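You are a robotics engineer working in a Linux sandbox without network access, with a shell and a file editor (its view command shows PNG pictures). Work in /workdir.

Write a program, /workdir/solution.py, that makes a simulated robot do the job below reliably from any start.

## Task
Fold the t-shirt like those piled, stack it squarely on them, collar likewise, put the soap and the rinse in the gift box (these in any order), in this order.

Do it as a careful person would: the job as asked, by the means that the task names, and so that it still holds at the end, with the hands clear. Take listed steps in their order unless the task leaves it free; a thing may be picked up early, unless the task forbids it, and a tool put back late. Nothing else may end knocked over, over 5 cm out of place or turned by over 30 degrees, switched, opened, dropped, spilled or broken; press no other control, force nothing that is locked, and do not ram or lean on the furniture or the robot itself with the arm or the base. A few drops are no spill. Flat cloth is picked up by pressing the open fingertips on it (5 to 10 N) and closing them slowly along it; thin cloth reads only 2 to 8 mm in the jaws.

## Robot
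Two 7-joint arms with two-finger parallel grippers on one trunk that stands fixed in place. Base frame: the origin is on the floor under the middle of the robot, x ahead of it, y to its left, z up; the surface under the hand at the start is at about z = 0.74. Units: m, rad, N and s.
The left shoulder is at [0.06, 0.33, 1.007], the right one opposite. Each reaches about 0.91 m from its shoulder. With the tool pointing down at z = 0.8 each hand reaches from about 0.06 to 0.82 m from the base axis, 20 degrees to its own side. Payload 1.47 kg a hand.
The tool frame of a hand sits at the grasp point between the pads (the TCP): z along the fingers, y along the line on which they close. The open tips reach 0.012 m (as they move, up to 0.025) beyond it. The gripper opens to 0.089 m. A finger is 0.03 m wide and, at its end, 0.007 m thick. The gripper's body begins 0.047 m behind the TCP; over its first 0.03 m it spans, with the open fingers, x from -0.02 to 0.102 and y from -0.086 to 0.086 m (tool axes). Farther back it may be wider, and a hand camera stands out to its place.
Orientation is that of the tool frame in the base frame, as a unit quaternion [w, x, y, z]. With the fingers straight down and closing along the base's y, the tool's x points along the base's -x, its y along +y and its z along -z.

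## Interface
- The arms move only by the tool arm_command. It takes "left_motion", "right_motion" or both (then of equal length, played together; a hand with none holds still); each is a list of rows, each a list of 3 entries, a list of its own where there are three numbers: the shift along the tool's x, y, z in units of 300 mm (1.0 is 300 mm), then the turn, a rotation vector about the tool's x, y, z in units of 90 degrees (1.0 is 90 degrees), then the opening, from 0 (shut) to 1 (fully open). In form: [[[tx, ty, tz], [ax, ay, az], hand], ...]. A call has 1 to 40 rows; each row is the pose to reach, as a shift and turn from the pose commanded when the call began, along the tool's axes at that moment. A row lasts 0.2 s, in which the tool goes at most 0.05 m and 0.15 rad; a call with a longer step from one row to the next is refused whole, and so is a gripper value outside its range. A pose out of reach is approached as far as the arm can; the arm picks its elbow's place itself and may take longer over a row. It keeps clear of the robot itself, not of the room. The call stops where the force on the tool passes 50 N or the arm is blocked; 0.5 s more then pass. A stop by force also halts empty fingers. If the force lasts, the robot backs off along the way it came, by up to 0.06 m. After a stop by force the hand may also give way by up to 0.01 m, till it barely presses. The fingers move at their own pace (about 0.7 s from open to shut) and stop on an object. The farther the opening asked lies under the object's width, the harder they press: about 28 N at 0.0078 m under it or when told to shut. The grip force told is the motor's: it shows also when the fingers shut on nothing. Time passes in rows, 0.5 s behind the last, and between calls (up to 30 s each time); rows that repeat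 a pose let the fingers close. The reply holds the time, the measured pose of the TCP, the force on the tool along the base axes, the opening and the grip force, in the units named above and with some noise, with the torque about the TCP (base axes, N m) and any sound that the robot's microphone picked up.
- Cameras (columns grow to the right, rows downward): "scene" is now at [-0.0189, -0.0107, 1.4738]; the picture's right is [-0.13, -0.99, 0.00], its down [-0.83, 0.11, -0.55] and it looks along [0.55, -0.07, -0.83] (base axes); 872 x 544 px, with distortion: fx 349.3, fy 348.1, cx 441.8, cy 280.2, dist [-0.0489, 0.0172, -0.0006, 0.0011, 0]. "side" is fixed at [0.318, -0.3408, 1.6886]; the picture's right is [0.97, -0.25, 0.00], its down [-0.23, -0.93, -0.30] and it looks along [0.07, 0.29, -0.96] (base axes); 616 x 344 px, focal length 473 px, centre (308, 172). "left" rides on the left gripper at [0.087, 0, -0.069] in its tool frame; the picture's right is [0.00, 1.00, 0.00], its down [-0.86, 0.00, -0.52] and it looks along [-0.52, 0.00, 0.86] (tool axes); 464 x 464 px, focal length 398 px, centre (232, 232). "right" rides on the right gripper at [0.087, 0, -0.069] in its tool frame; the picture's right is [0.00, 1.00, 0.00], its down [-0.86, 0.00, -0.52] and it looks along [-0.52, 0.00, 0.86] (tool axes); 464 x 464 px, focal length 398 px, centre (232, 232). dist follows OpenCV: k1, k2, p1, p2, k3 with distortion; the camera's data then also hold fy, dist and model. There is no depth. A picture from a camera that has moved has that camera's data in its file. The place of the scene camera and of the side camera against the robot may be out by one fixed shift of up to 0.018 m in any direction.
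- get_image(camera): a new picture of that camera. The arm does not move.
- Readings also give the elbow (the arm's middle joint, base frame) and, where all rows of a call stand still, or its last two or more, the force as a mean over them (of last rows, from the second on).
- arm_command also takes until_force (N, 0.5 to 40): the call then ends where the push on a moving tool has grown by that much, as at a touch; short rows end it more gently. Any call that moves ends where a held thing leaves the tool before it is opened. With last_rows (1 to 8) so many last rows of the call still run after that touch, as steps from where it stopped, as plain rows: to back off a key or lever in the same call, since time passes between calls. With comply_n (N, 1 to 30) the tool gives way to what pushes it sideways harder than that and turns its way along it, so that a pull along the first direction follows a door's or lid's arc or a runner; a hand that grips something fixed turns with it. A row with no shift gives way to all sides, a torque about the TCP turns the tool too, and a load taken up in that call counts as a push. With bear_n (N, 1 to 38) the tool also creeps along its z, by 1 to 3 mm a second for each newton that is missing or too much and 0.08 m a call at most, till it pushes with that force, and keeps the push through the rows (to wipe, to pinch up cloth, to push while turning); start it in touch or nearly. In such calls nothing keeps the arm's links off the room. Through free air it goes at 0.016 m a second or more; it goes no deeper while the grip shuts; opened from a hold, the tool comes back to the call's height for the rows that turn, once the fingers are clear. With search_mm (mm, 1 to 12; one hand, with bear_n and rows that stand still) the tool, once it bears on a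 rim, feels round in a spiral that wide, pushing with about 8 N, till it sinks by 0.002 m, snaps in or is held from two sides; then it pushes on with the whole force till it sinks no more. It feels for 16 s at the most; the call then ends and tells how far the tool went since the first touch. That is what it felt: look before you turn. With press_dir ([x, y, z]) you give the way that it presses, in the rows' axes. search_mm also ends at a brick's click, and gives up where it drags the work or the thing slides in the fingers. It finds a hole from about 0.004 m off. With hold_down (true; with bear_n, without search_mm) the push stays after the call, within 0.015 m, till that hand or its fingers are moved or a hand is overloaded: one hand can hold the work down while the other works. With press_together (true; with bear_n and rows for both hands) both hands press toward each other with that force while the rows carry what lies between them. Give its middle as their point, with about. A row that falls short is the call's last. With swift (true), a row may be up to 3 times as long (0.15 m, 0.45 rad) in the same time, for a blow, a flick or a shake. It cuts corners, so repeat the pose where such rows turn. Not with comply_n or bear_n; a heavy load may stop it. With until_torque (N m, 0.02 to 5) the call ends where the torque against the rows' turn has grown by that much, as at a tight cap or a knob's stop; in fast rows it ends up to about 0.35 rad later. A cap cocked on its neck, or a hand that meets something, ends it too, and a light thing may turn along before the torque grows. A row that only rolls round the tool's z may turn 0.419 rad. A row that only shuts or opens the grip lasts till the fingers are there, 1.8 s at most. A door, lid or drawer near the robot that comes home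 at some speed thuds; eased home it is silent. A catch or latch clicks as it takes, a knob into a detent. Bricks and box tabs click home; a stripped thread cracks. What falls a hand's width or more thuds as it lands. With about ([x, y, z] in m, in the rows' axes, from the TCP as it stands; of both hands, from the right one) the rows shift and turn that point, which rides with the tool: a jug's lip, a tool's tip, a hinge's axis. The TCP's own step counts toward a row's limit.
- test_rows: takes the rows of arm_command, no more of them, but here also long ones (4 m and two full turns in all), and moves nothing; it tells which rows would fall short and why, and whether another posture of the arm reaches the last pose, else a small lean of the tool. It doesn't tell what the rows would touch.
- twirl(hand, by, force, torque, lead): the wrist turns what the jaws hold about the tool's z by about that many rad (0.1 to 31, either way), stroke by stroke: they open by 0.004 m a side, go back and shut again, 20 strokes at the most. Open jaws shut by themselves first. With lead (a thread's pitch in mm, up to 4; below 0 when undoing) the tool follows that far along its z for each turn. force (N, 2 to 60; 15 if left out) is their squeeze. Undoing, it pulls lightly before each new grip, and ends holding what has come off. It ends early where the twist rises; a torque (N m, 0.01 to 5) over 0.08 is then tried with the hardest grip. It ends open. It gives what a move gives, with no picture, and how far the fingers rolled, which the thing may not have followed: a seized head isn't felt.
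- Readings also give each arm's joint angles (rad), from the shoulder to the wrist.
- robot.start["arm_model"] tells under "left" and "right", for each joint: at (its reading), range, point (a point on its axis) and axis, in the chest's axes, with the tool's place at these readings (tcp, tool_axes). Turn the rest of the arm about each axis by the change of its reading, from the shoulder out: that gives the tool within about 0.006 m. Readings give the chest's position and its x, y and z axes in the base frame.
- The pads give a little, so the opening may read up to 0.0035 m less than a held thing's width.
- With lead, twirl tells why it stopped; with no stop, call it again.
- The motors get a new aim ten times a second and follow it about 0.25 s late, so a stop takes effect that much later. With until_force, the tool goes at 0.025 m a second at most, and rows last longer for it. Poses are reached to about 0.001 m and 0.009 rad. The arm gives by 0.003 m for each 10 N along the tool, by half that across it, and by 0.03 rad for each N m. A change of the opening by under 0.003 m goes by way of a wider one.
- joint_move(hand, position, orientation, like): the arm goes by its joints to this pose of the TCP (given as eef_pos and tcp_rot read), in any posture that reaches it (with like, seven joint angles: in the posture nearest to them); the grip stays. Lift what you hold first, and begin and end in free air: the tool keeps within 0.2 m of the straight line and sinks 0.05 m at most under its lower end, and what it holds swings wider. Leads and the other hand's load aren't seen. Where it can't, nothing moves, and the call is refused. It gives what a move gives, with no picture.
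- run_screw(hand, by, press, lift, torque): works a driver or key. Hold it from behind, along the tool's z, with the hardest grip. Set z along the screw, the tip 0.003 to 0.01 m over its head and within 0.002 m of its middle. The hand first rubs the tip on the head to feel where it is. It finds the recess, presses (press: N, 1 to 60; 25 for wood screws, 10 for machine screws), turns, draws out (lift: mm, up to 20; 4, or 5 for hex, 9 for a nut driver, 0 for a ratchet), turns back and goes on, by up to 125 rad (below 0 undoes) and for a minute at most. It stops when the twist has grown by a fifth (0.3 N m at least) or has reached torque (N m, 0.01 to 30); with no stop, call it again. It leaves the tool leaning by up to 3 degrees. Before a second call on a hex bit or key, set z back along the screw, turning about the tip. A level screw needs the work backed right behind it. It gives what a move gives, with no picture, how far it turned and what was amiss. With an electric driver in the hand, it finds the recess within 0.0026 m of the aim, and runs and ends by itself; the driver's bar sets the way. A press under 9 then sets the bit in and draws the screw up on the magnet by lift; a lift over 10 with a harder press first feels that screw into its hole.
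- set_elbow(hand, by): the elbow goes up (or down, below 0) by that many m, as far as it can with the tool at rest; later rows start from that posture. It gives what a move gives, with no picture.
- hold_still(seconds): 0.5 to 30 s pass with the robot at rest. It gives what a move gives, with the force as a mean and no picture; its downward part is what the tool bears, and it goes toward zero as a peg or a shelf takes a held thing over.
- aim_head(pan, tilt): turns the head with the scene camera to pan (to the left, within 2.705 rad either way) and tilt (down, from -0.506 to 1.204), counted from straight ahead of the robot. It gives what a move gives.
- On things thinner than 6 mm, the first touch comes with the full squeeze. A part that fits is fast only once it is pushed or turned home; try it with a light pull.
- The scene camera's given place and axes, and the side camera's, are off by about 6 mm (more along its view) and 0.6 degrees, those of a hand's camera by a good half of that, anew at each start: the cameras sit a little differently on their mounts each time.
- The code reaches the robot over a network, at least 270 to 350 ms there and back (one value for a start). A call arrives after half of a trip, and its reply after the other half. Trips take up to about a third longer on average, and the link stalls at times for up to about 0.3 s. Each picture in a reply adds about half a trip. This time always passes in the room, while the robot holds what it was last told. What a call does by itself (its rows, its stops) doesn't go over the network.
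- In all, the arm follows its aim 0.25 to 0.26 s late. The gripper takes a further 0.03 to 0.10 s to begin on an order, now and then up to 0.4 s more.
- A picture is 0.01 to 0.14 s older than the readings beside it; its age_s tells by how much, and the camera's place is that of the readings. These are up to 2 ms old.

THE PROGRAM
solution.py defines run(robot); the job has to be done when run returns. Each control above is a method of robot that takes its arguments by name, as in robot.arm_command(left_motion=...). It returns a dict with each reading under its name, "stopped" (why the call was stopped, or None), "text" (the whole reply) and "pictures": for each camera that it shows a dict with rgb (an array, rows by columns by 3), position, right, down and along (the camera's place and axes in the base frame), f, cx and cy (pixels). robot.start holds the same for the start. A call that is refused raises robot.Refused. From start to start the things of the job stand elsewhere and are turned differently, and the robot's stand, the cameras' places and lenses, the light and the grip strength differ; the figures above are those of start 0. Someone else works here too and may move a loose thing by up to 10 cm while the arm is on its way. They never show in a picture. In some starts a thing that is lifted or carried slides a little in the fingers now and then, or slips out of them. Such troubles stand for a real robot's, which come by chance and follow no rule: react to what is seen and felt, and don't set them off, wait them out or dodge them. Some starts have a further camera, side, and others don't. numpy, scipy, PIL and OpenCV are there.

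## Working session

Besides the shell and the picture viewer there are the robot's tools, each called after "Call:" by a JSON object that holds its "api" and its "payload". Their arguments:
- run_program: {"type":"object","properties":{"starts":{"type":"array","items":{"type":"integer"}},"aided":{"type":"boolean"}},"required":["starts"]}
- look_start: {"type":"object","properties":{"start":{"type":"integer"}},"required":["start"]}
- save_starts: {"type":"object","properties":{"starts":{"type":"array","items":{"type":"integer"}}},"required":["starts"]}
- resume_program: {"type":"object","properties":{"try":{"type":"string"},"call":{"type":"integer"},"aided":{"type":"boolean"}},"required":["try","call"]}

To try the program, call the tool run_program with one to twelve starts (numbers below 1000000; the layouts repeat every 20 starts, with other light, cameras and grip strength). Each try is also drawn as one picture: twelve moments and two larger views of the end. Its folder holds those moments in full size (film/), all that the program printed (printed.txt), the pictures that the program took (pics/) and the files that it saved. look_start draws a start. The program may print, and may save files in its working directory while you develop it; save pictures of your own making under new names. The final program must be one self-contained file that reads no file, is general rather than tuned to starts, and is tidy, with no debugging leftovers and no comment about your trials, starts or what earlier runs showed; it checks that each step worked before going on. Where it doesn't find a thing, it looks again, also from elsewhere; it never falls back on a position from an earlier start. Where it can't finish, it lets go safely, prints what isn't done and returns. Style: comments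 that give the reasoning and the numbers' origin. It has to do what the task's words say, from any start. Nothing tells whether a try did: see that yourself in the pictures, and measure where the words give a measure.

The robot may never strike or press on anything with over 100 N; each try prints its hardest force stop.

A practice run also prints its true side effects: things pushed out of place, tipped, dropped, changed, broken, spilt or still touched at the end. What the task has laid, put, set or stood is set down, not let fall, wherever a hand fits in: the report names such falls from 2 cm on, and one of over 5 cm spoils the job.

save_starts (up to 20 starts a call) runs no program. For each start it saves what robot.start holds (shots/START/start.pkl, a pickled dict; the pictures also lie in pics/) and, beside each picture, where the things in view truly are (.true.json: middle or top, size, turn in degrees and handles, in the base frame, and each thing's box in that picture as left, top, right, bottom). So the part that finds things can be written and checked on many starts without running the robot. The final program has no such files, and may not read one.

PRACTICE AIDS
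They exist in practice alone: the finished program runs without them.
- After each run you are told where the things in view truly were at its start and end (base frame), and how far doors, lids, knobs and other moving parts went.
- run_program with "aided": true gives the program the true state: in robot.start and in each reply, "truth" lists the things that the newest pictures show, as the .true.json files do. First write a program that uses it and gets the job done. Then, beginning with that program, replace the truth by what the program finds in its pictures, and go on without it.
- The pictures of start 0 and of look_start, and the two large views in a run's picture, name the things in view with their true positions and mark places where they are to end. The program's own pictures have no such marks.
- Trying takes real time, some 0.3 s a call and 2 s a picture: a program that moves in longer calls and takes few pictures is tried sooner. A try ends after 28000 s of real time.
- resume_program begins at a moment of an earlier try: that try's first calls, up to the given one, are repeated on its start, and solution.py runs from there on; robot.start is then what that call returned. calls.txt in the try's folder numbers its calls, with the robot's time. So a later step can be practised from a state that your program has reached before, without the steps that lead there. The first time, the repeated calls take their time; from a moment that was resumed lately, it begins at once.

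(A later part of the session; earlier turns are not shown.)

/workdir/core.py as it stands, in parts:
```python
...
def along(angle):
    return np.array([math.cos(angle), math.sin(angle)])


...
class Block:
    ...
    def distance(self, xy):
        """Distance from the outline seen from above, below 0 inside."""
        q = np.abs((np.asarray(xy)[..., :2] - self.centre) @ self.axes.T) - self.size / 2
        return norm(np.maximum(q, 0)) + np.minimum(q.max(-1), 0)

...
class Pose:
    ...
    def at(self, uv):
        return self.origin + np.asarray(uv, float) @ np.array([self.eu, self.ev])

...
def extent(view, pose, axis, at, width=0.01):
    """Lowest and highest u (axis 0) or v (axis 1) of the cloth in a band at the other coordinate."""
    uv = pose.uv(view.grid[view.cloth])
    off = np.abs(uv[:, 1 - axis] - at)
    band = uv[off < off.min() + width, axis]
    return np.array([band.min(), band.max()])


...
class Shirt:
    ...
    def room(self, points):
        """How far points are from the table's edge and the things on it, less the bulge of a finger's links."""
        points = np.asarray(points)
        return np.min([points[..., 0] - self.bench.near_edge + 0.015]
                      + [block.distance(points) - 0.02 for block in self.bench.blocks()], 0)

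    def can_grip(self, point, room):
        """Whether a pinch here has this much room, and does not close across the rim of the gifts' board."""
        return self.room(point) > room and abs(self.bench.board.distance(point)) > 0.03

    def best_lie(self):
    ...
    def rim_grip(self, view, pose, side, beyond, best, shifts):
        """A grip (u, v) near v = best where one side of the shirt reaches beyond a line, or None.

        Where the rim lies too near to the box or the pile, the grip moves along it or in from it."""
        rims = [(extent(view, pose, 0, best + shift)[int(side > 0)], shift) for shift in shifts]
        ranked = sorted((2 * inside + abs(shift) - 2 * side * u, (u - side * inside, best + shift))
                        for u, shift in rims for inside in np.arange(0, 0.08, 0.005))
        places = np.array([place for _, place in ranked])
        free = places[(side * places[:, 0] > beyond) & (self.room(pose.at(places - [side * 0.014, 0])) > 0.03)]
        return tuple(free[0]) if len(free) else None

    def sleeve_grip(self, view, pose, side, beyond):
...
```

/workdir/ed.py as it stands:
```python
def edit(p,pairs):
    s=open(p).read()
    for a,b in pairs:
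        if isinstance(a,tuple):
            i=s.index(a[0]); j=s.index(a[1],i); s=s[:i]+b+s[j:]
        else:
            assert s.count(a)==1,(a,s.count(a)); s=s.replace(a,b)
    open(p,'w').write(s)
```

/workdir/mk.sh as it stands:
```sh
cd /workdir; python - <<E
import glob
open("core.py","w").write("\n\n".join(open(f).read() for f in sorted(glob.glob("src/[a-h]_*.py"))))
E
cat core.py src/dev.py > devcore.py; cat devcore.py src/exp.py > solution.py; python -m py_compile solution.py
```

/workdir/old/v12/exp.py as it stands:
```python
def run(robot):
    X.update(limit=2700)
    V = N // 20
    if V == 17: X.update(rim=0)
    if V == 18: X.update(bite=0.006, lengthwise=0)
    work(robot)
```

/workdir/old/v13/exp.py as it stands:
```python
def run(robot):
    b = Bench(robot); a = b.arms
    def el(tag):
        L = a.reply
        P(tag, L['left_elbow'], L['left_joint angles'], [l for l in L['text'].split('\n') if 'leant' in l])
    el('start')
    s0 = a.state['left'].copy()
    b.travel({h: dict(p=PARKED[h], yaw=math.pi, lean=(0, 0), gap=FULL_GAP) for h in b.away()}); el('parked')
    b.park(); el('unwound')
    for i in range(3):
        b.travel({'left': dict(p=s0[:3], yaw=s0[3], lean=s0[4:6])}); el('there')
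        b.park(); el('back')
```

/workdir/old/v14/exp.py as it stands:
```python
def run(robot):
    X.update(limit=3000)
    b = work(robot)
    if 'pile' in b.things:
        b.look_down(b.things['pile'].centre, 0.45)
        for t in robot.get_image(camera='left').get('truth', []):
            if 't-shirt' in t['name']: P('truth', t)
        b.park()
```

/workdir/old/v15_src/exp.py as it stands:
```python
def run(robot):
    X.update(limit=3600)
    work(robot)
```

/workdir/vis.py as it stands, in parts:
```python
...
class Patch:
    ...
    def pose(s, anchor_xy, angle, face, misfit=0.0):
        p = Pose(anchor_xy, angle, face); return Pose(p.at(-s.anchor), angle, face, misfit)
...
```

```bash
cd /workdir; sed -n 1590,1756p core.py; grep -n "board" core.py | head -60
```

```text
            self.fold_over(choices, gap, 0.009, 8)
            self.spot = pose.at((0, -0.13))
            view = self.look(0.5)
        return view

    def fold(self, leeway):
        """Folds the sides in and the shirt in half; returns the packet, or None if it is not like the piled shirts."""
        def first_crease():
            return -np.median([extent(view, pose, 0, v)[0] for v in (-0.2, -0.12, -0.04, 0.04, 0.1)])

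        view, pose = self.spread()
        half = FOLDED[1] / 2
        view = self.fold_side(view, pose, -1, half)
        # The fold may have dragged the shirt; its open half tells where it lies now.
        shifted = OPEN_HALF.refine(view, pose)
        if shifted.misfit < 0.25:
            pose = shifted
        # The second crease makes up for the error of the first. Its sleeve may reach out past that one, and goes in again.
        view = self.fold_side(view, pose, 1, np.clip(FOLDED[1] - first_crease(), half - 0.015, half + 0.005))
        view = self.fold_side(view, pose, -1, max(first_crease(), half - 0.005))
        return self.packet(self.fold_half(view, pose), leeway)

    def packet(self, view, leeway):
        """The folded shirt as a Block headed toward its collar, if it is like the piled shirts.

        That is: their face, their size to within an eighth of their length, nothing hanging out, the print square."""
        face, outline = STOCK.find(view, (FRONT,)), rectangle(view.outline, TABLE + PACKET_HEIGHT)
        angle = face.angle + wrap(outline.angle - face.angle, math.pi / 2) / 2
        local = Pose(outline.centre, angle, FRONT)
        across = np.median([extent(view, local, 0, v) for v in np.linspace(-0.08, 0.06, 6)], 0)
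        ends = np.array([np.median([extent(view, local, 1, u)[0] for u in (-0.05, 0, 0.05)]), extent(view, local, 1, 0, 0.07)[1]])
        packet = Block(local.at((across.mean(), ends.mean())), angle, (np.ptp(ends), np.ptp(across)), outline.top)
        middle, skew = self.print_offset = face.uv(packet.centre), packet.angle - face.angle
        flaws = (face.misfit / 0.3, *np.abs(packet.size - FOLDED) / 0.028, packet.distance(view.outline).max() / 0.025,
                 abs(middle[0]) / 0.025, abs(skew) / 0.1)
        return packet if max(flaws) < leeway else None

    # ---- stacking

    def plan_carry(self, packet, angle, beyond, short):
        """The hands' ways with the packet, to lie at this heading and so much short of the pile's middle.

        It hangs down so far beyond the pile's far edge before it is drawn back over it."""
        pile, base, inset = self.bench.things['pile'], packet.top - PACKET_HEIGHT, CARRY_GAP / 2 - 0.007
        hang, turn = packet.size[0] - 2 * inset, wrap(angle - packet.angle)
        grip = packet.centre - along(packet.angle) * (packet.size[0] / 2 - inset)
        # The cloth that the pinch gathered spreads out again, 0.008 m less than it lay before.
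        goal = pile.centre - along(angle) * (packet.size[0] / 2 - 2 * inset + short - 0.008)
        # Up and down the hands follow arcs about the collar end, as (along, up) in units of the hanging length.
        rise = [xyz(grip + along(packet.angle) * hang * d, base + 0.002 + hang * h)
                for d, h in ((0, 0), (0.08, 0.3), (0.35, 0.8))]
        out = hang - 0.008 + beyond
        flight = [xyz(xy, pile.top + hang + 0.045)
                  for xy in np.linspace(grip + 0.6 * hang * along(packet.angle), goal + out * along(angle), 3)]
        arc = (((out / hang, 0.8), (0.65, 0.65), (0.25, 0.3), (0.08, 0.08)) if beyond else
               ((out / hang, 0.93), (0.65, 0.75), (0.25, 0.4), (0.06, 0.1)))
        fall = [xyz(goal + along(angle) * hang * d, pile.top + 0.02 + hang * h) for d, h in (*arc, (0, 0.02), (-0.09, 0.17))]
        headings = packet.angle + turn * np.array([0, 0, 0, 0, 0.5] + [1] * 7)
        tracks = [[Stop(point + xyz(side * GRIP_SPACING * left_of(along(a)), 0), a)
                   for point, a in zip(rise + flight + fall, headings)] for side in (0.5, -0.5)]
        for track in tracks:
            # The tilt lifts the finger that is on the packet by about half its height.
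            track[0] = Stop(track[0].point, packet.angle, pinch=True, gap=CARRY_GAP, tilt=0.2)
        return plan(tracks, self.bench.blocks())

    def stack(self, packet):
        """Lifts the packet by the ends of its fold, which keeps it shut and flat, and draws it onto the pile.

        Where the far hand would fall short, the packet is let down directly, or else a little askew or short; 0.03 rad
        shifts its corners by 0.003 to 0.004 m, so the two count alike."""
        best, landings = (IMPOSSIBLE, None, None), [(0.03, 0)] + [(0, short) for short in (0, 0.008, 0.016, 0.028)]
        for (beyond, short), skew in itertools.product(landings, (0, -0.06, 0.06, -0.12, 0.12)):
            extra = 4 * (not beyond) + (short / 0.003) ** 2 + (skew / 0.03) ** 2
            if extra < best[0]:
                cost, ways, hands = self.plan_carry(packet, self.bench.things['pile'].angle + skew, beyond, short)
                best = cheapest([best, (cost + extra, ways, hands)])
        _, ways, hands = best
        if not (ways and self.pinch(ways[0], CARRY_GAP, PACKET_HEIGHT)):
            return False
        if self.haul(*ways[1:6]) and self.haul(*ways[6:-1], step=0.03):
            # The fold is lowered until it bears, but not pressed: the piled shirts slide easily on their board.
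            if min(self.arms.force(hand)[2] for hand in hands) < 1.5:
                self.arms.move(each(hands, by=[0, 0, -0.012]), step=0.002, until_force=1.5)
            self.arms.move(each(hands, gap=0.03), each(hands, by=[0, 0, 0.008]), ways[-1], step=0.02)
            return True
        self.give_up_hold(hands)
        return False

    def packet_on_pile(self, packet, leeway):
        """The packet as it lies on the pile, if it is still in shape. It has no outline there, so its print tells the place."""
        pile = self.bench.things['pile']
        z = pile.top + PACKET_HEIGHT - 0.005
        view = View(self.bench.look_down(pile.centre, 0.45, z=z), pile.centre, z=z)
        if not view.dyed().any():
            return None
        view.set_cloth(blobs(view.dyed())[0])
        face, (middle, skew) = STOCK.find(view, (FRONT,)), self.print_offset
        laid = Block(face.at(middle), face.angle + skew, packet.size, pile.top + PACKET_HEIGHT)
        stray = np.minimum(pile.distance(view.outline), laid.distance(view.outline)).max()
        return laid if max(face.misfit / 0.3, stray / 0.025) < leeway else None

    def stack_squarely(self, packet, leeway):
        """Stacks the packet, from the table or from where it lies askew, until it is within 0.03 m and 0.2 rad of the pile."""
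        pile = self.bench.locate_pile()
        for lenience in (1, 1.25, 1.5):
            laid = self.stack(packet) or packet.top > pile.top
            if self.on_table():
                packet = self.packet(self.look(0.5), leeway)
            else:
                packet = self.packet_on_pile(packet, leeway) if laid else None
                if (packet and norm(packet.centre - pile.centre) < 0.03 * lenience
                        and abs(wrap(packet.angle - pile.angle)) < 0.2 * lenience):
                    return True
            if packet is None:
                break
        return False

    def fold_and_stack(self):
        """A fold or a stack that fails its check is shaken open and done again, with a milder check each time."""
        for leeway in (1, 1.25, 1.5, 2):
            if leeway > 1:
                pile, self.trailing, self.hangs_due = self.bench.things['pile'], None, 2
                if not self.on_table():
                    self.hang_from(xyz(pile.centre + 0.07 * pile.axes[0], pile.top), pile.angle)
            packet = self.fold(leeway)
            if packet and self.stack_squarely(packet, leeway):
                return
        raise Trouble('the t-shirt would not come to lie folded on the pile')


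# ---------------------------------------------------------------- the job

def run(robot):
    bench = Bench(robot)
    shirt, soap, rinse = Shirt(bench), Gift(bench, 'soap'), Gift(bench, 'rinse')

    def make_room():
        box, berth = bench.things['gift box'], box_berth(bench)
        bench.lane = bench.lane_beside(berth)
        for gift in (rinse, soap):
            gift.put_aside(shirt.work_zone(), *([] if berth is box else [berth]))
        if berth is not box:
            # The shirt is laid out in whatever lane this leaves.
            move_box(bench, berth.centre)
            bench.lane = bench.lane_beside(bench.things['gift box'])

    def pack():
        # The soap goes in first: the gripper's body would meet a bottle that stands in the box.
        fill_box(bench, [soap, rinse])

    steps = [('look over the table', bench.survey), ('make room for the t-shirt', make_room),
             ('fold the t-shirt and stack it on the pile', shirt.fold_and_stack),
             ('put the soap and the rinse in the gift box', pack)]
    try:
        while steps:
            steps[0][1]()
            steps.pop(0)
    except Exception as trouble:
        print(f'Stopped: {trouble}.')
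    try:
        bench.arms.let_go_safely()
        bench.park()
    except (Trouble, robot.Refused) as trouble:
        print(f'The hands are not parked: {trouble}.')
    undone = [name for name, _ in steps] + ['put the gift box back in its place'] * int(bench.box_astray())
    if undone:
        print('Not done: ' + '; '.join(undone) + '.')
631:# Measures of the soap, of the rinse's bottle with and without its cap, and of the board that the gifts are laid out on.
635:# The gift box as it stands on that board.
704:def cardboard(view):
712:    for part in blobs(opened(filled(closed(opened(cardboard(view), 1), 2)), 6)):
730:def board_and_rag(view, table, things):
731:    """The two colourless things on the table. The board is the rectangle that the box may hide half of."""
736:    evidence, fits = np.float32(grey + 0.5 * cardboard(view) - 4 * elsewhere), []
744:    board = Block(view.grid.reshape(-1, 2)[at], angle, BOARD, BOARD_TOP)
745:    rest = blobs(opened(closed(grey & ~view.covered_by(board, 0.006), 2), 5))
746:    return board, rectangle(view.grid[rest[0]], TABLE + 0.06) if rest else None
769:        self.near_edge = self.right_edge = self.beside_box = self.board = None
776:        """From and to which y the table is free between the box and the pile, whose board stands out a little."""
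937:        self.board, rag = board_and_rag(view, (view.grid > (self.near_edge, self.right_edge)).all(-1), gifts_and_box)
1008:        # What lies is gripped just above its support, be it the table or the board; the tips reach farther as they shut.
1089:            # since a box that overhangs its board would tip and slide under a load at the other end.
1098:        brown = opened(cardboard(view), 3)
1237:        """Whether a pinch here has this much room, and does not close across the rim of the gifts' board."""
1238:        return self.room(point) > room and abs(self.bench.board.distance(point)) > 0.03
1670:            # The fold is lowered until it bears, but not pressed: the piled shirts slide easily on their board.
```

```bash
cd /workdir; ls runs | tail -14; ls runs/037_*544* | head -30; cat src/exp.py; cat sum.sh
```

```text
036_start536
037_start540
037_start541
037_start542
037_start544
037_start546
037_start547
037_start548
037_start549
037_start550
037_start551
037_start554
037_start556
fake
calls.txt
film
film.png
log.txt
pics
printed.txt
solution.py
view00.pkl
view00.png
view01.pkl
view01.png
view02.pkl
view02.png
view03.pkl
view03.png
view04.pkl
view04.png
view05.pkl
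view05.png
view06.pkl
view06.png
view07.pkl
view07.png
def run(robot):
    X.update(limit=4500)
    work(robot)
cd /workdir; cat runs/$1_*/printed.txt | head; for d in runs/$1_*; do echo -n "${d: -3} leant=$(grep -c leant $d/log.txt) E=$(grep -oE 'l:\[[^r]*E=[-0-9.]+' $d/log.txt | sed 's/.*E=//' | sort -g | tail -1) c=$(grep -oE '^c=[-0-9.]+' $d/log.txt | sed 's/c=//' | sort -g | head -1) "; grep -hE "^(packet|stacked)" $d/log.txt | sed -E 's/Pose\([^)]*misfit/m/; s/stacked (m [0-9.]+)\) Block\([^)]*\)/| \1/; s/packet Block\(\[[^]]*\],/P /; s/([0-9]\.[0-9]{3})[0-9]+/\1/g' | tr '\n' ' '; echo; done
```

```bash
cd /workdir; grep -n "^BOARD\|^PINCH_GAP\|^TABLE\|BOARD_TOP =\|HALVING_GAP =" core.py; sed -n 625,660p core.py; sed -n 760,800p core.py; for s in 544 546 548; do echo == $s; grep -n -iE "pinch|fold_side|fold_over|ready|board" runs/037_start$s/log.txt | cut -c1-200 | tail -14; done
```

```text
24:TABLE = 0.74
634:BOARD, BOARD_TOP = np.array([0.33, 0.15]), TABLE + 0.009
1182:PINCH_GAP, CARRY_GAP, HALVING_GAP = 0.04, 0.05, 0.056
    band = uv[off < off.min() + width, axis]
    return np.array([band.min(), band.max()])


# ---------------------------------------------------------------- finding the other things

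# Measures of the soap, of the rinse's bottle with and without its cap, and of the board that the gifts are laid out on.
SOAP = np.array([0.062, 0.040, 0.024])
BOTTLE_WIDTH, BOTTLE_LENGTH, BOTTLE_BODY = 0.036, 0.073, 0.058
BOARD, BOARD_TOP = np.array([0.33, 0.15]), TABLE + 0.009
# The gift box as it stands on that board.
BOX_WALL, BOX_FLOOR, RIM = 0.003, BOARD_TOP + 0.004, BOARD_TOP + 0.035


def soap_face(cam, centre, half, size, height):
    """The cream rectangle of this size that fits best: (score, Block). Four clear edges score 2, print adds 0.6.

    In shade the soap is no brighter than the table, but all four of its edges still step down."""
    view = View(cam, centre, half, TABLE + 0.006 + height, 0.001 if half < 0.2 else 0.002)
    light = np.log(view.rgb[..., 1] + 10)
    strokes = cv2.morphologyEx(light, cv2.MORPH_BLACKHAT, disk(0.004 / view.res))
    pale = (view.green > 0.8) & (view.red > 0.8) & (view.red < 1.65) & (view.rgb[..., 1] > 55)
    cream = (np.abs(view.green - 1.17) < 0.075) & (np.abs(view.red - 1.15) < 0.14)
    flaws = np.float32(0.6 * ~cream + 3 * ~pale)
    k = -view.res * np.arange(-round(0.044 / view.res), round(0.044 / view.res) + 1)
    grid = np.stack(np.meshgrid(k, k, indexing='ij'), -1)
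    ends, normals, found = np.array(size) / 2, np.array([[1, 0], [-1, 0], [0, 1], [0, -1]]), []

    def zone(local, middle, reach):
        weights = np.clip((reach - np.abs(local - middle)) / view.res + 0.5, 0, 1).prod(-1)
        return (weights / weights.sum()).astype(np.float32)

    for angle in np.arange(0, math.pi, 60 * view.res):
        local = grid @ np.array([along(angle), left_of(along(angle))]).T
        # Strips 3 mm wide, just inside and just outside each edge.
        inner, outer = (np.array([zone(local, normal * (ends + off), np.where(normal, 0.0015, ends - 0.004))
FINDERS = {'gift box': find_box, 'rinse': find_rinse, 'soap': find_soap}


class Bench:
    """The robot at its table, with what it has seen there."""

    def __init__(self, robot):
        self.robot, self.arms = robot, Arms(robot)
        self.gains, self.things = {}, {}
        self.near_edge = self.right_edge = self.beside_box = self.board = None
        self.lane = self.box_home = None

    def blocks(self, *without):
        return [block for name, block in self.things.items() if name not in without]

    def lane_beside(self, box):
        """From and to which y the table is free between the box and the pile, whose board stands out a little."""
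        return box.corners()[:, 1].max(), self.things['pile'].corners(0.015)[:, 1].min()

    def box_astray(self):
        """Whether the gift box was last seen out of its place: by the 0.05 m allowed, less the pictures' error."""
        return self.box_home is not None and norm(self.things['gift box'].centre - self.box_home.centre) > 0.035

    # ---- getting about

    def routes(self, way):
        """Routes to the goals, the plainest first: up, across and down. One hand may fly higher, go first or turn apart."""
        hands = list(way)
        orders = [[hands]] + [[[a], [b]] for a, b in itertools.permutations(hands, 2)]
        for lift, turning, order, upper in itertools.product((0, 0.08, 0.16), ('with', 'before', 'after'), orders, hands):
            level = {hand: TABLE + HOVER + lift * (hand == upper) for hand in hands}

            def aloft(hand, point):
                # Rising toward the shoulder keeps a far hand within reach.
                return point + max(level[hand] - point[2], 0) * xyz(0.25 * unit(SHOULDER[hand][:2] - point[:2]), 1)

            ups = {h: dict(p=aloft(h, self.arms.tip(h))) for h in hands if self.arms.tip(h)[2] < TABLE + HOVER - 0.01}
            downs = {h: dict(p=way[h]['p']) for h in hands if way[h]['p'][2] < level[h]}
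            flight = {h: {**way[h], 'p': aloft(h, np.array(way[h]['p'], float))} for h in hands}
            turns = {h: dict(yaw=flight[h].pop('yaw')) for h in hands if turning != 'with'}
            groups = [hands] if lift == 0 else [[upper], [h for h in hands if h != upper]]
== 544
38:fit Pose([0.4239, 0.1215],77.1,-1,misfit 0.826) 0.029828 ready False 0 
43:c=0.05[  283s t=100.8] pinch  l:[0.396, 0.114, 0.744] y=2.13 l=[-0.0, -0.0] g=0.0062 F=[-0.2, 0.5, 7.1] e=0.03 E=0.30,0.0,0.2,0.5 r:[0.508, -0.071, 0.743] y=1.55 l=[0.0, 0.0] g=0.0037 F=[0.8, -0.3,
56:fit Pose([0.404, -0.1404],194.4,1,misfit 0.437) 0.07986 ready False 0 
61:c=0.06[  685s t=156.2] pinch  l:[0.267, -0.01, 0.743] y=3.25 l=[-0.0, -0.01] g=0.0073 F=[0.1, -0.9, 6.3] e=0.05 E=0.27,0.2,0.2,0.8 r:[0.534, 0.008, 0.743] y=3.13 l=[0.0, -0.0] g=0.0074 F=[-0.2, -1.
72:fit Pose([0.462, -0.0451],181.0,1,misfit 0.020) 0.139016 ready True 1 [array([-0.194, -0.013]), array([0.211, 0.024])]
81:c=0.47[  920s t=198.4] pinch  l:[0.66, 0.42, 1.0] y=3.14 l=[0.0, 0.0] g=0.0886 F=[0.9, 0.2, 0.1] e=0.03 E=0.33,0.1,0.5,-0.4 r:[0.704, -0.186, 0.742] y=3.16 l=[0.01, 0.05] g=0.0063 F=[0.1, 1.1, 6.3]
82:c=0.37[  937s t=200.3] fold_over  l:[0.66, 0.42, 1.0] y=3.14 l=[0.0, 0.0] g=0.0886 F=[0.3, -0.6, 0.6] e=0.03 E=0.33,0.1,0.5,-0.4 r:[0.698, -0.094, 0.752] y=3.16 l=[0.0, 0.0] g=0.0028 F=[-0.4, -0.2,
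94:c=0.02[ 1135s t=231.2] pinch  l:[0.626, -0.145, 0.747] y=3.16 l=[0.25, 0.05] g=0.0036 F=[0.9, -0.5, 5.3] e=0.02 E=0.12,0.9,1.1,-0.2 r:[0.463, -0.208, 0.75] y=3.15 l=[0.35, 0.04] g=0.0059 F=[-1.8, 1
95:c=0.02[ 1169s t=233.9] fold_over  l:[0.617, -0.102, 0.752] y=3.16 l=[-0.02, -0.15] g=0.0036 F=[-0.2, -1.0, 2.5] e=0.01 E=0.17,0.6,1.0,-0.0 r:[0.461, -0.079, 0.752] y=3.16 l=[0.3, 0.01] g=0.0059 F=[
109:c=0.03[ 1281s t=262.6] pinch  l:[0.455, 0.143, 0.743] y=3.14 l=[-0.01, -0.04] g=0.0035 F=[-0.3, -0.5, 7.1] e=0.00 E=0.28,0.5,0.3,-0.0 r:[0.705, 0.084, 0.748] y=3.14 l=[0.37, -0.04] g=0.0030 F=[0.5
110:c=0.03[ 1326s t=265.5] fold_over  l:[0.453, -0.05, 0.752] y=3.14 l=[0.08, -0.29] g=0.0033 F=[0.3, 1.2, 4.6] e=0.01 E=0.23,0.6,0.4,0.2 r:[0.7, 0.008, 0.752] y=3.14 l=[0.15, -0.01] g=0.0030 F=[-0.7,
123:c=0.03[ 1562s t=297.2] pinch  l:[0.339, 0.002, 0.744] y=4.76 l=[0.05, 0.0] g=0.0059 F=[1.5, -0.6, 8.6] e=0.02 E=0.25,0.6,0.2,0.2 r:[0.34, -0.141, 0.744] y=1.62 l=[0.05, -0.0] g=0.0048 F=[1.8, 0.2,
124:c=0.03[ 1617s t=301.0] fold_over  l:[0.714, 0.02, 0.758] y=4.76 l=[0.09, -0.12] g=0.0050 F=[0.7, 0.1, 2.0] e=0.01 E=0.23,0.3,1.0,0.1 r:[0.712, -0.123, 0.758] y=1.62 l=[0.0, 0.0] g=0.0041 F=[-0.1, 
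142:c=0.04[ 1821s t=335.7] pinch  l:[0.571, 0.016, 0.748] y=4.68 l=[0.21, -0.01] g=0.0081 F=[-1.4, 0.1, 8.4] e=0.01 E=0.21,0.7,0.6,-0.1 r:[0.575, -0.116, 0.748] y=1.54 l=[0.21, 0.06] g=0.0088 F=[1.1, 
== 546
37:fit Pose([0.4875, -0.0754],257.5,-1,misfit 0.818) 0.0304 ready False 0 
42:c=0.06[  197s t=95.3] pinch  l:[0.404, 0.118, 0.742] y=4.78 l=[0.01, -0.0] g=0.0036 F=[0.4, -0.5, 5.5] e=0.03 E=0.30,0.1,0.2,0.4 r:[0.517, -0.071, 0.742] y=5.17 l=[0.0, 0.0] g=0.0034 F=[0.7, -0.4, 
53:fit Pose([0.4229, 0.1016],182.5,-1,misfit 0.344) 0.09390799999999999 ready False 0 
58:c=0.04[  479s t=138.7] pinch  l:[0.329, -0.066, 0.744] y=3.29 l=[0.12, 0.02] g=0.0030 F=[0.2, 0.3, 5.0] e=0.06 E=0.23,0.5,0.4,0.5 r:[0.583, -0.008, 0.744] y=3.40 l=[-0.11, -0.02] g=0.0032 F=[-0.5, 
69:fit Pose([0.4564, 0.0098],182.5,1,misfit 0.035) 0.139104 ready True 1 [array([-0.196,  0.005]), array([0.24, 0.03])]
79:c=0.03[  671s t=177.7] pinch  l:[0.68, -0.129, 0.747] y=3.20 l=[0.36, 0.06] g=0.0029 F=[0.4, 1.1, 6.6] e=0.01 E=0.14,0.7,1.2,0.0 r:[0.458, -0.173, 0.752] y=3.19 l=[0.18, 0.05] g=0.0022 F=[-0.4, -2.
80:c=0.03[  705s t=180.5] fold_over  l:[0.665, -0.033, 0.752] y=3.18 l=[0.07, -0.13] g=0.0029 F=[0.4, -0.4, 3.1] e=0.03 E=0.22,0.4,1.0,0.2 r:[0.452, -0.008, 0.752] y=3.18 l=[0.05, 0.14] g=0.0019 F=[-0
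94:c=0.05[  801s t=204.8] pinch  l:[0.438, 0.232, 0.745] y=3.14 l=[0.23, -0.04] g=0.0026 F=[-1.5, -0.1, 9.7] e=0.02 E=0.33,-0.2,0.1,0.4 r:[0.635, 0.153, 0.746] y=3.14 l=[0.3, -0.04] g=0.0028 F=[-0.1, 
95:c=0.03[  832s t=207.6] fold_over  l:[0.435, -0.017, 0.752] y=3.15 l=[0.22, -0.2] g=0.0026 F=[-0.5, 0.7, 7.4] e=0.05 E=0.27,0.3,0.4,0.4 r:[0.634, 0.065, 0.752] y=3.15 l=[0.12, 0.09] g=0.0028 F=[0.1,
105:c=0.40[ 1015s t=239.0] pinch  l:[0.685, 0.11, 0.745] y=3.15 l=[0.01, -0.05] g=0.0078 F=[-1.5, -0.8, 6.5] e=0.01 E=0.26,0.3,0.9,0.1 r:[0.66, -0.42, 1.0] y=3.14 l=[0.0, -0.0] g=0.0885 F=[0.5, -0.6, 
106:c=0.34[ 1035s t=240.8] fold_over  l:[0.685, 0.067, 0.752] y=3.15 l=[0.0, 0.0] g=0.0033 F=[0.1, 0.4, 1.8] e=0.01 E=0.23,0.4,1.0,0.1 r:[0.66, -0.42, 1.0] y=3.14 l=[0.0, -0.0] g=0.0885 F=[-0.5, 0.4, 
118:c=0.03[ 1215s t=267.3] pinch  l:[0.349, 0.077, 0.745] y=4.67 l=[0.04, 0.0] g=0.0058 F=[0.1, -0.8, 7.5] e=0.01 E=0.28,0.5,0.1,0.2 r:[0.333, -0.07, 0.744] y=1.54 l=[0.05, 0.0] g=0.0045 F=[0.2, 0.3, 
119:c=0.03[ 1274s t=271.1] fold_over  l:[0.684, 0.065, 0.758] y=4.67 l=[0.0, 0.0] g=0.0045 F=[-0.3, -0.1, 4.0] e=0.01 E=0.23,0.4,1.0,0.0 r:[0.701, -0.085, 0.758] y=1.53 l=[0.0, 0.0] g=0.0045 F=[-0.7, 
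137:c=0.02[ 1450s t=302.6] pinch  l:[0.558, 0.063, 0.75] y=4.66 l=[0.19, -0.31] g=0.0088 F=[-0.6, 0.3, 6.9] e=0.00 E=0.26,0.4,0.5,0.1 r:[0.557, -0.067, 0.75] y=4.66 l=[0.22, 0.17] g=0.0087 F=[0.9, 0.9
== 548
55:fit Pose([0.4671, -0.1347],-4.6,-1,misfit 0.414) 0.086452 ready False 0 
60:c=0.06[  714s t=154.1] pinch  l:[0.582, 0.02, 0.743] y=3.20 l=[0.01, -0.0] g=0.0031 F=[-1.0, 0.3, 5.9] e=0.05 E=0.25,0.3,0.7,0.3 r:[0.329, -0.002, 0.743] y=3.30 l=[0.0, -0.0] g=0.0066 F=[1.3, -0.8,
71:fit Pose([0.4647, -0.0423],181.4,1,misfit 0.028) 0.14307599999999998 ready True 1 [array([-0.211,  0.026]), array([0.231, 0.039])]
81:c=0.02[  925s t=193.7] pinch  l:[0.639, -0.184, 0.747] y=3.17 l=[0.37, 0.06] g=0.0032 F=[-0.3, 1.7, 6.4] e=0.01 E=0.12,0.8,1.3,0.0 r:[0.446, -0.24, 0.754] y=3.17 l=[0.3, 0.05] g=0.0014 F=[0.3, -0.7
82:c=0.02[  967s t=197.1] fold_over  l:[0.627, -0.091, 0.752] y=3.17 l=[-0.02, -0.15] g=0.0032 F=[-0.5, -0.7, 6.6] e=0.03 E=0.20,0.4,1.0,0.3 r:[0.439, -0.045, 0.752] y=3.17 l=[0.15, 0.02] g=0.0014 F=[
93:c=0.45[ 1076s t=223.4] pinch  l:[0.66, 0.42, 1.0] y=3.14 l=[0.0, 0.0] g=0.0890 F=[-0.2, 0.3, -0.4] e=0.02 E=0.37,-0.3,0.5,0.2 r:[0.378, -0.149, 0.742] y=3.93 l=[-0.04, 0.03] g=0.0030 F=[-1.0, -0.2,
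94:c=0.40[ 1099s t=225.3] fold_over  l:[0.66, 0.42, 1.0] y=3.14 l=[0.0, 0.0] g=0.0890 F=[0.4, 0.3, -0.7] e=0.02 E=0.37,-0.3,0.5,0.2 r:[0.345, -0.119, 0.752] y=3.93 l=[0.0, 0.0] g=0.0030 F=[0.3, -1.0, 
108:c=0.06[ 1252s t=253.4] pinch  l:[0.434, 0.172, 0.743] y=3.06 l=[-0.0, -0.05] g=0.0071 F=[-0.2, -1.7, 5.6] e=0.03 E=0.32,-0.0,0.2,0.4 r:[0.686, 0.083, 0.746] y=3.06 l=[0.3, -0.07] g=0.0035 F=[-0.8,
109:c=0.03[ 1288s t=256.3] fold_over  l:[0.417, -0.048, 0.752] y=3.06 l=[-0.04, -0.14] g=0.0071 F=[-0.2, -0.2, 1.4] e=0.05 E=0.26,0.3,0.5,0.5 r:[0.676, -0.0, 0.752] y=3.06 l=[0.0, 0.15] g=0.0035 F=[-0
123:c=0.43[ 1433s t=285.4] pinch  l:[0.66, 0.42, 1.0] y=3.14 l=[0.0, 0.0] g=0.0886 F=[0.3, 0.1, 0.2] e=0.01 E=0.37,-0.3,0.5,0.2 r:[0.345, -0.145, 0.743] y=3.65 l=[-0.02, 0.04] g=0.0060 F=[-0.1, 0.1, 6
124:c=0.38[ 1463s t=288.0] fold_over  l:[0.66, 0.42, 1.0] y=3.14 l=[0.0, 0.0] g=0.0886 F=[0.0, -0.2, 0.4] e=0.01 E=0.37,-0.3,0.5,0.2 r:[0.323, -0.107, 0.752] y=3.64 l=[0.0, 0.0] g=0.0060 F=[0.8, 0.3, 
137:c=0.02[ 1675s t=318.1] pinch  l:[0.343, 0.028, 0.744] y=4.66 l=[0.04, -0.01] g=0.0061 F=[-0.3, -0.4, 8.9] e=0.04 E=0.28,0.2,0.2,0.6 r:[0.321, -0.109, 0.746] y=1.51 l=[0.05, -0.0] g=0.0064 F=[0.1, 
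138:c=0.02[ 1735s t=321.9] fold_over  l:[0.702, 0.012, 0.758] y=4.66 l=[0.13, -0.07] g=0.0050 F=[-0.3, 0.7, 3.5] e=0.05 E=0.25,0.2,1.0,0.4 r:[0.702, -0.13, 0.758] y=1.52 l=[0.0, 0.0] g=0.0052 F=[-1.7,
156:c=0.01[ 1885s t=359.0] pinch  l:[0.561, 0.021, 0.75] y=4.51 l=[0.15, -0.34] g=0.0081 F=[0.9, -0.1, 6.9] e=0.03 E=0.22,0.7,0.5,-0.1 r:[0.537, -0.1, 0.749] y=4.52 l=[0.23, 0.14] g=0.0081 F=[1.5, 0.0
```

```bash
cd /workdir; sed -n 1085,1205p core.py
```

```text
            ev = along(box.angle + turn)
            points = (box.centre + offsets @ box.axes)[:, None] + rim @ np.array([ev, left_of(ev)])
            room = np.min([-box.distance(points) - BOX_WALL] + [block.distance(points) for block in inside], 0).min(1)
            # The first thing goes toward a corner, to leave the other half free. It takes the side away from the mat,
            # since a box that overhangs its board would tip and slide under a load at the other end.
            merit = room if inside else np.minimum(room, 0.009) - offsets @ np.copysign([0.1, 0.03], box.axes[:, 1])
            options.append((-merit.max(), offsets[merit.argmax()], box.angle + turn + math.pi / 2))
        _, offset, closing = cheapest(options)
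        return box.centre + offset @ box.axes, closing

    def box_stays(self, box):
        """Whether the brown that the hand's camera sees past the fingers still lies within the box's outline."""
        view = View(self.bench.picture(self.hand), box.centre, 0.2, RIM)
        brown = opened(cardboard(view), 3)
        return brown.sum() > 200 and view.covered_by(box, 0.008)[brown].mean() > 0.93

    def packed(self):
        """Whether the thing was last seen within the box's walls, allowing 0.008 m for the camera's error."""
        return self.bench.things['gift box'].distance(self.bench.things[self.name].corners(-0.008)).max() < -BOX_WALL

    def pack(self):
        """Tries once to put the thing in the gift box; if the box has moved or is in the way, it goes beside it."""
        box, spot = self.bench.things['gift box'], self.free_place()
        self.attempts += 1
        if self.pick() and not (self.carry(*self.place_in(box)) and self.box_stays(box) and self.set_down(BOX_FLOOR, True)):
            self.put_down_at(spot)


def box_berth(bench):
    """Where the gift box is to stand during the folding: in its place, or as near to it as leaves the shirt a lane."""
    box = bench.things['gift box']
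    if np.ptp(bench.lane_beside(box)) > NARROW_LANE:
        return box
    options = [(math.inf, box)]
    for shift in itertools.product(np.arange(-0.2, 0.21, 0.01), np.arange(-0.25, -0.02, 0.01)):
        moved = Block(box.centre + shift, box.angle, box.size, box.top)
        room = [min(moved.distance(block.corners()).min(), block.distance(moved.corners()).min())
                for block in bench.blocks(*FINDERS)]
        if min(room) > 0.02 and (moved.corners() - 0.02 > (bench.near_edge, bench.right_edge)).all():
            options.append((norm(shift) + 5 * max(WIDE_LANE - np.ptp(bench.lane_beside(moved)), 0), moved))
    return cheapest(options)[1]


def carry_box(bench, box, goal):
    """Carries the empty gift box by the middle of one wall, and sets it down by touch."""
    arms, others, options = bench.arms, bench.blocks('gift box'), []
    for axis, side in itertools.product((0, 1), (-1, 1)):
        wall = box.centre + side * box.axes[axis] * (box.size[axis] - BOX_WALL) / 2
        track = [Stop(xyz(xy, TABLE + 0.022), heading(box.axes[axis]), pinch=True, gap=0.03)
                 for xy in (wall, wall + goal - box.centre)]
        cost, ways, hands = plan([track], others)
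        room = min(block.distance(stop.point) for block in others for stop in track)
        # A long wall is nearer to the box's middle, so the box sags less.
        options.append((cost + 100 * max(0.04 - room, 0) + (axis == 0), ways[0], hands[0]))
    _, way, hand = cheapest(options)
    path = np.linspace(box.centre, goal, 8)
    lift = max([0.02] + [block.top - TABLE + 0.015 for block in others if block.distance(path).min() < box.size[0] / 2 + 0.01])
    bench.approach(amended(way, z=TABLE + 0.13, gap=0.03))
    arms.move({hand: dict(z=RIM + 0.012)})
    if arms.move(way, step=0.005, until_force=4) and arms.move({hand: dict(gap=0)}):
        arms.move({hand: dict(by=[0, 0, lift])}, {hand: dict(by=xyz(goal - box.centre, 0))}, step=0.02)
        arms.move({hand: dict(z=TABLE + 0.035)}, {hand: dict(z=TABLE + 0.008), 'step': 0.002}, step=0.005, until_force=TOUCH)
    arms.move({hand: dict(gap=0.02)})
    arms.move({hand: dict(z=TABLE + 0.14)})


def move_box(bench, goal):
    """Moves the gift box until a new picture shows it at the goal, or four tries are spent."""
    box = bench.locate('gift box')
    for _ in range(4):
        if norm(goal - box.centre) < 0.015:
            return
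        carry_box(bench, box, goal)
        box = bench.locate('gift box')


def fill_box(bench, gifts):
    """Packs the gifts in turn until new pictures show them all in the box; one that failed twice lets the other go first."""
    for attempts_left in range(14, -1, -1):
        for name in FINDERS:
            bench.locate(name)
        missing = [gift for gift in gifts if not gift.packed()]
        if not missing:
            return
        # The box goes back while it is empty, whether it made way for the shirt or a slipping gift has shoved it.
        if bench.box_astray() and missing == gifts and attempts_left > 7:
            for gift in gifts:
                gift.put_aside(bench.box_home)
            move_box(bench, bench.box_home.centre)
        elif attempts_left:
            min(missing, key=lambda gift: gift.attempts // 2).pack()
    raise Trouble(' and '.join('the ' + gift.name for gift in missing) + ' would not go into the gift box')


# ---------------------------------------------------------------- handling the shirt

# Openings before a pinch: a wider one gathers more cloth, so the thicker the layers, the wider it is.
PINCH_GAP, CARRY_GAP, HALVING_GAP = 0.04, 0.05, 0.056
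# Two hands on the packet: each finger (0.03 m wide) stays 0.01 m inside its side.
GRIP_SPACING = 0.136
# The folded shirt is a little lower than a piled one (0.021) where the fingers press on it.
PACKET_HEIGHT = 0.018


class Shirt:
    def __init__(self, bench):
        self.bench, self.arms = bench, bench.arms
        # Where the cloth is expected, where the hands last left it, and the way in which it trailed behind them.
        self.spot, self.last_grips, self.trailing = None, [], None
        # The packet's middle and heading against its print.
        self.print_offset = None
        self.misses = self.hangs_due = 0

    # ---- seeing

    def loose_cloth(self, view):
        """The largest piece of dyed cloth beside the pile, or None. Even in a heap the shirt covers over 0.02 m^2."""
        things = self.bench.things
        mask = view.dyed() & ~view.covered_by(things['pile'], 0.01) & ~view.covered_by(things['rinse'])
        parts = blobs(opened(mask & (view.grid[..., 0] > self.bench.near_edge - 0.05), 1))
        return parts[0] if parts and view.area(parts[0]) > 0.013 else None
```

```bash
cd /workdir; python - <<'E'
from ed import edit
edit('src/g_shirt.py',[
('''    def can_grip(self, point, room):
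        """Whether a pinch here has this much room, and does not close across the rim of the gifts' board."""
        return self.room(point) > room and abs(self.bench.board.distance(point)) > 0.03
''','''    def astride(self, points):
        """Whether a pinch here would close across the rim of the gifts' board, and so drag it along."""
        return np.abs(self.bench.board.distance(points)) < 0.03

    def can_grip(self, point, room):
        return self.room(point) > room and not self.astride(point)
'''),
('''        Where the rim lies too near to the box or the pile, the grip moves along it or in from it."""
        rims = [(extent(view, pose, 0, best + shift)[int(side > 0)], shift) for shift in shifts]
        ranked = sorted((2 * inside + abs(shift) - 2 * side * u, (u - side * inside, best + shift))
                        for u, shift in rims for inside in np.arange(0, 0.08, 0.005))
        places = np.array([place for _, place in ranked])
        free = places[(side * places[:, 0] > beyond) & (self.room(pose.at(places - [side * 0.014, 0])) > 0.03)]
        return tuple(free[0]) if len(free) else None
''','''        Where the rim lies too near to the box or the pile, the grip moves along it or in from it; to spare the gifts'
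        board it goes up to 0.04 m farther in. The pinch has its middle 0.014 m inside the grip."""
        rims = [(extent(view, pose, 0, best + shift)[int(side > 0)], best + shift) for shift in shifts]
        places = np.array([(u - side * inside, v) for u, v in rims for inside in np.arange(0, 0.08, 0.005)])
        middles = pose.at(places - [side * 0.014, 0])
        costs = np.abs(places[:, 1] - best) - 2 * side * places[:, 0] + 0.08 * self.astride(middles)
        free = (side * places[:, 0] > beyond) & (self.room(middles) > 0.03)
        return tuple(places[free][costs[free].argmin()]) if free.any() else None
''')])
E
sh mk.sh; diff core.py final_v2.py | head -50; grep -n "def distance" -A10 core.py | head -30; grep -n "rim_grip\|can_grip" src/dev.py
```

```text
1236,1239d1235
<     def astride(self, points):
<         """Whether a pinch here would close across the rim of the gifts' board, and so drag it along."""
<         return np.abs(self.bench.board.distance(points)) < 0.03
< 
1241c1237,1238
<         return self.room(point) > room and not self.astride(point)
---
>         """Whether a pinch here has this much room, and does not close across the rim of the gifts' board."""
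>         return self.room(point) > room and abs(self.bench.board.distance(point)) > 0.03
1535,1542c1532,1538
<         Where the rim lies too near to the box or the pile, the grip moves along it or in from it; to spare the gifts'
<         board it goes up to 0.04 m farther in. The pinch has its middle 0.014 m inside the grip."""
<         rims = [(extent(view, pose, 0, best + shift)[int(side > 0)], best + shift) for shift in shifts]
<         places = np.array([(u - side * inside, v) for u, v in rims for inside in np.arange(0, 0.08, 0.005)])
<         middles = pose.at(places - [side * 0.014, 0])
<         costs = np.abs(places[:, 1] - best) - 2 * side * places[:, 0] + 0.08 * self.astride(middles)
<         free = (side * places[:, 0] > beyond) & (self.room(middles) > 0.03)
<         return tuple(places[free][costs[free].argmin()]) if free.any() else None
---
>         Where the rim lies too near to the box or the pile, the grip moves along it or in from it."""
>         rims = [(extent(view, pose, 0, best + shift)[int(side > 0)], shift) for shift in shifts]
>         ranked = sorted((2 * inside + abs(shift) - 2 * side * u, (u - side * inside, best + shift))
>                         for u, shift in rims for inside in np.arange(0, 0.08, 0.005))
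>         places = np.array([place for _, place in ranked])
>         free = places[(side * places[:, 0] > beyond) & (self.room(pose.at(places - [side * 0.014, 0])) > 0.03)]
>         return tuple(free[0]) if len(free) else None
76:    def distance(self, xy):
77-        """Distance from the outline seen from above, below 0 inside."""
78-        q = np.abs((np.asarray(xy)[..., :2] - self.centre) @ self.axes.T) - self.size / 2
79-        return norm(np.maximum(q, 0)) + np.minimum(q.max(-1), 0)
80-
81-    def clearance(self, points):
82-        """Distance from the solid, below 0 inside."""
83-        d, h = self.distance(points), points[..., 2] - self.top
84-        return np.hypot(np.maximum(d, 0), np.maximum(h, 0)) + np.minimum(np.maximum(d, h), 0)
85-
86-    def corners(self, margin=0.0):
--
1299:    def distance_to(self, way):
1300-        return sum(norm(way[hand]['p'] - self.arms.tip(hand)) for hand in HANDS if hand in way)
1301-
1302-    def let_go(self, hands, gap=PINCH_GAP):
1303-        self.arms.move(each(hands, gap=gap), each(hands, by=[0, 0, 0.035]))
1304-
1305-    def sweep_off(self, way):
1306-        """Lets go of a rim and leaves for the way's goals, outward first: that smooths the cloth instead of plucking it up."""
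1307-        outward = {h: dict(by=xyz(0.6 * (goal['p'] - self.arms.tip(h)), 0.004), lean=goal['lean']) for h, goal in way.items()}
1308-        self.arms.move(each(way, gap=0.028), outward, way)
1309-
```

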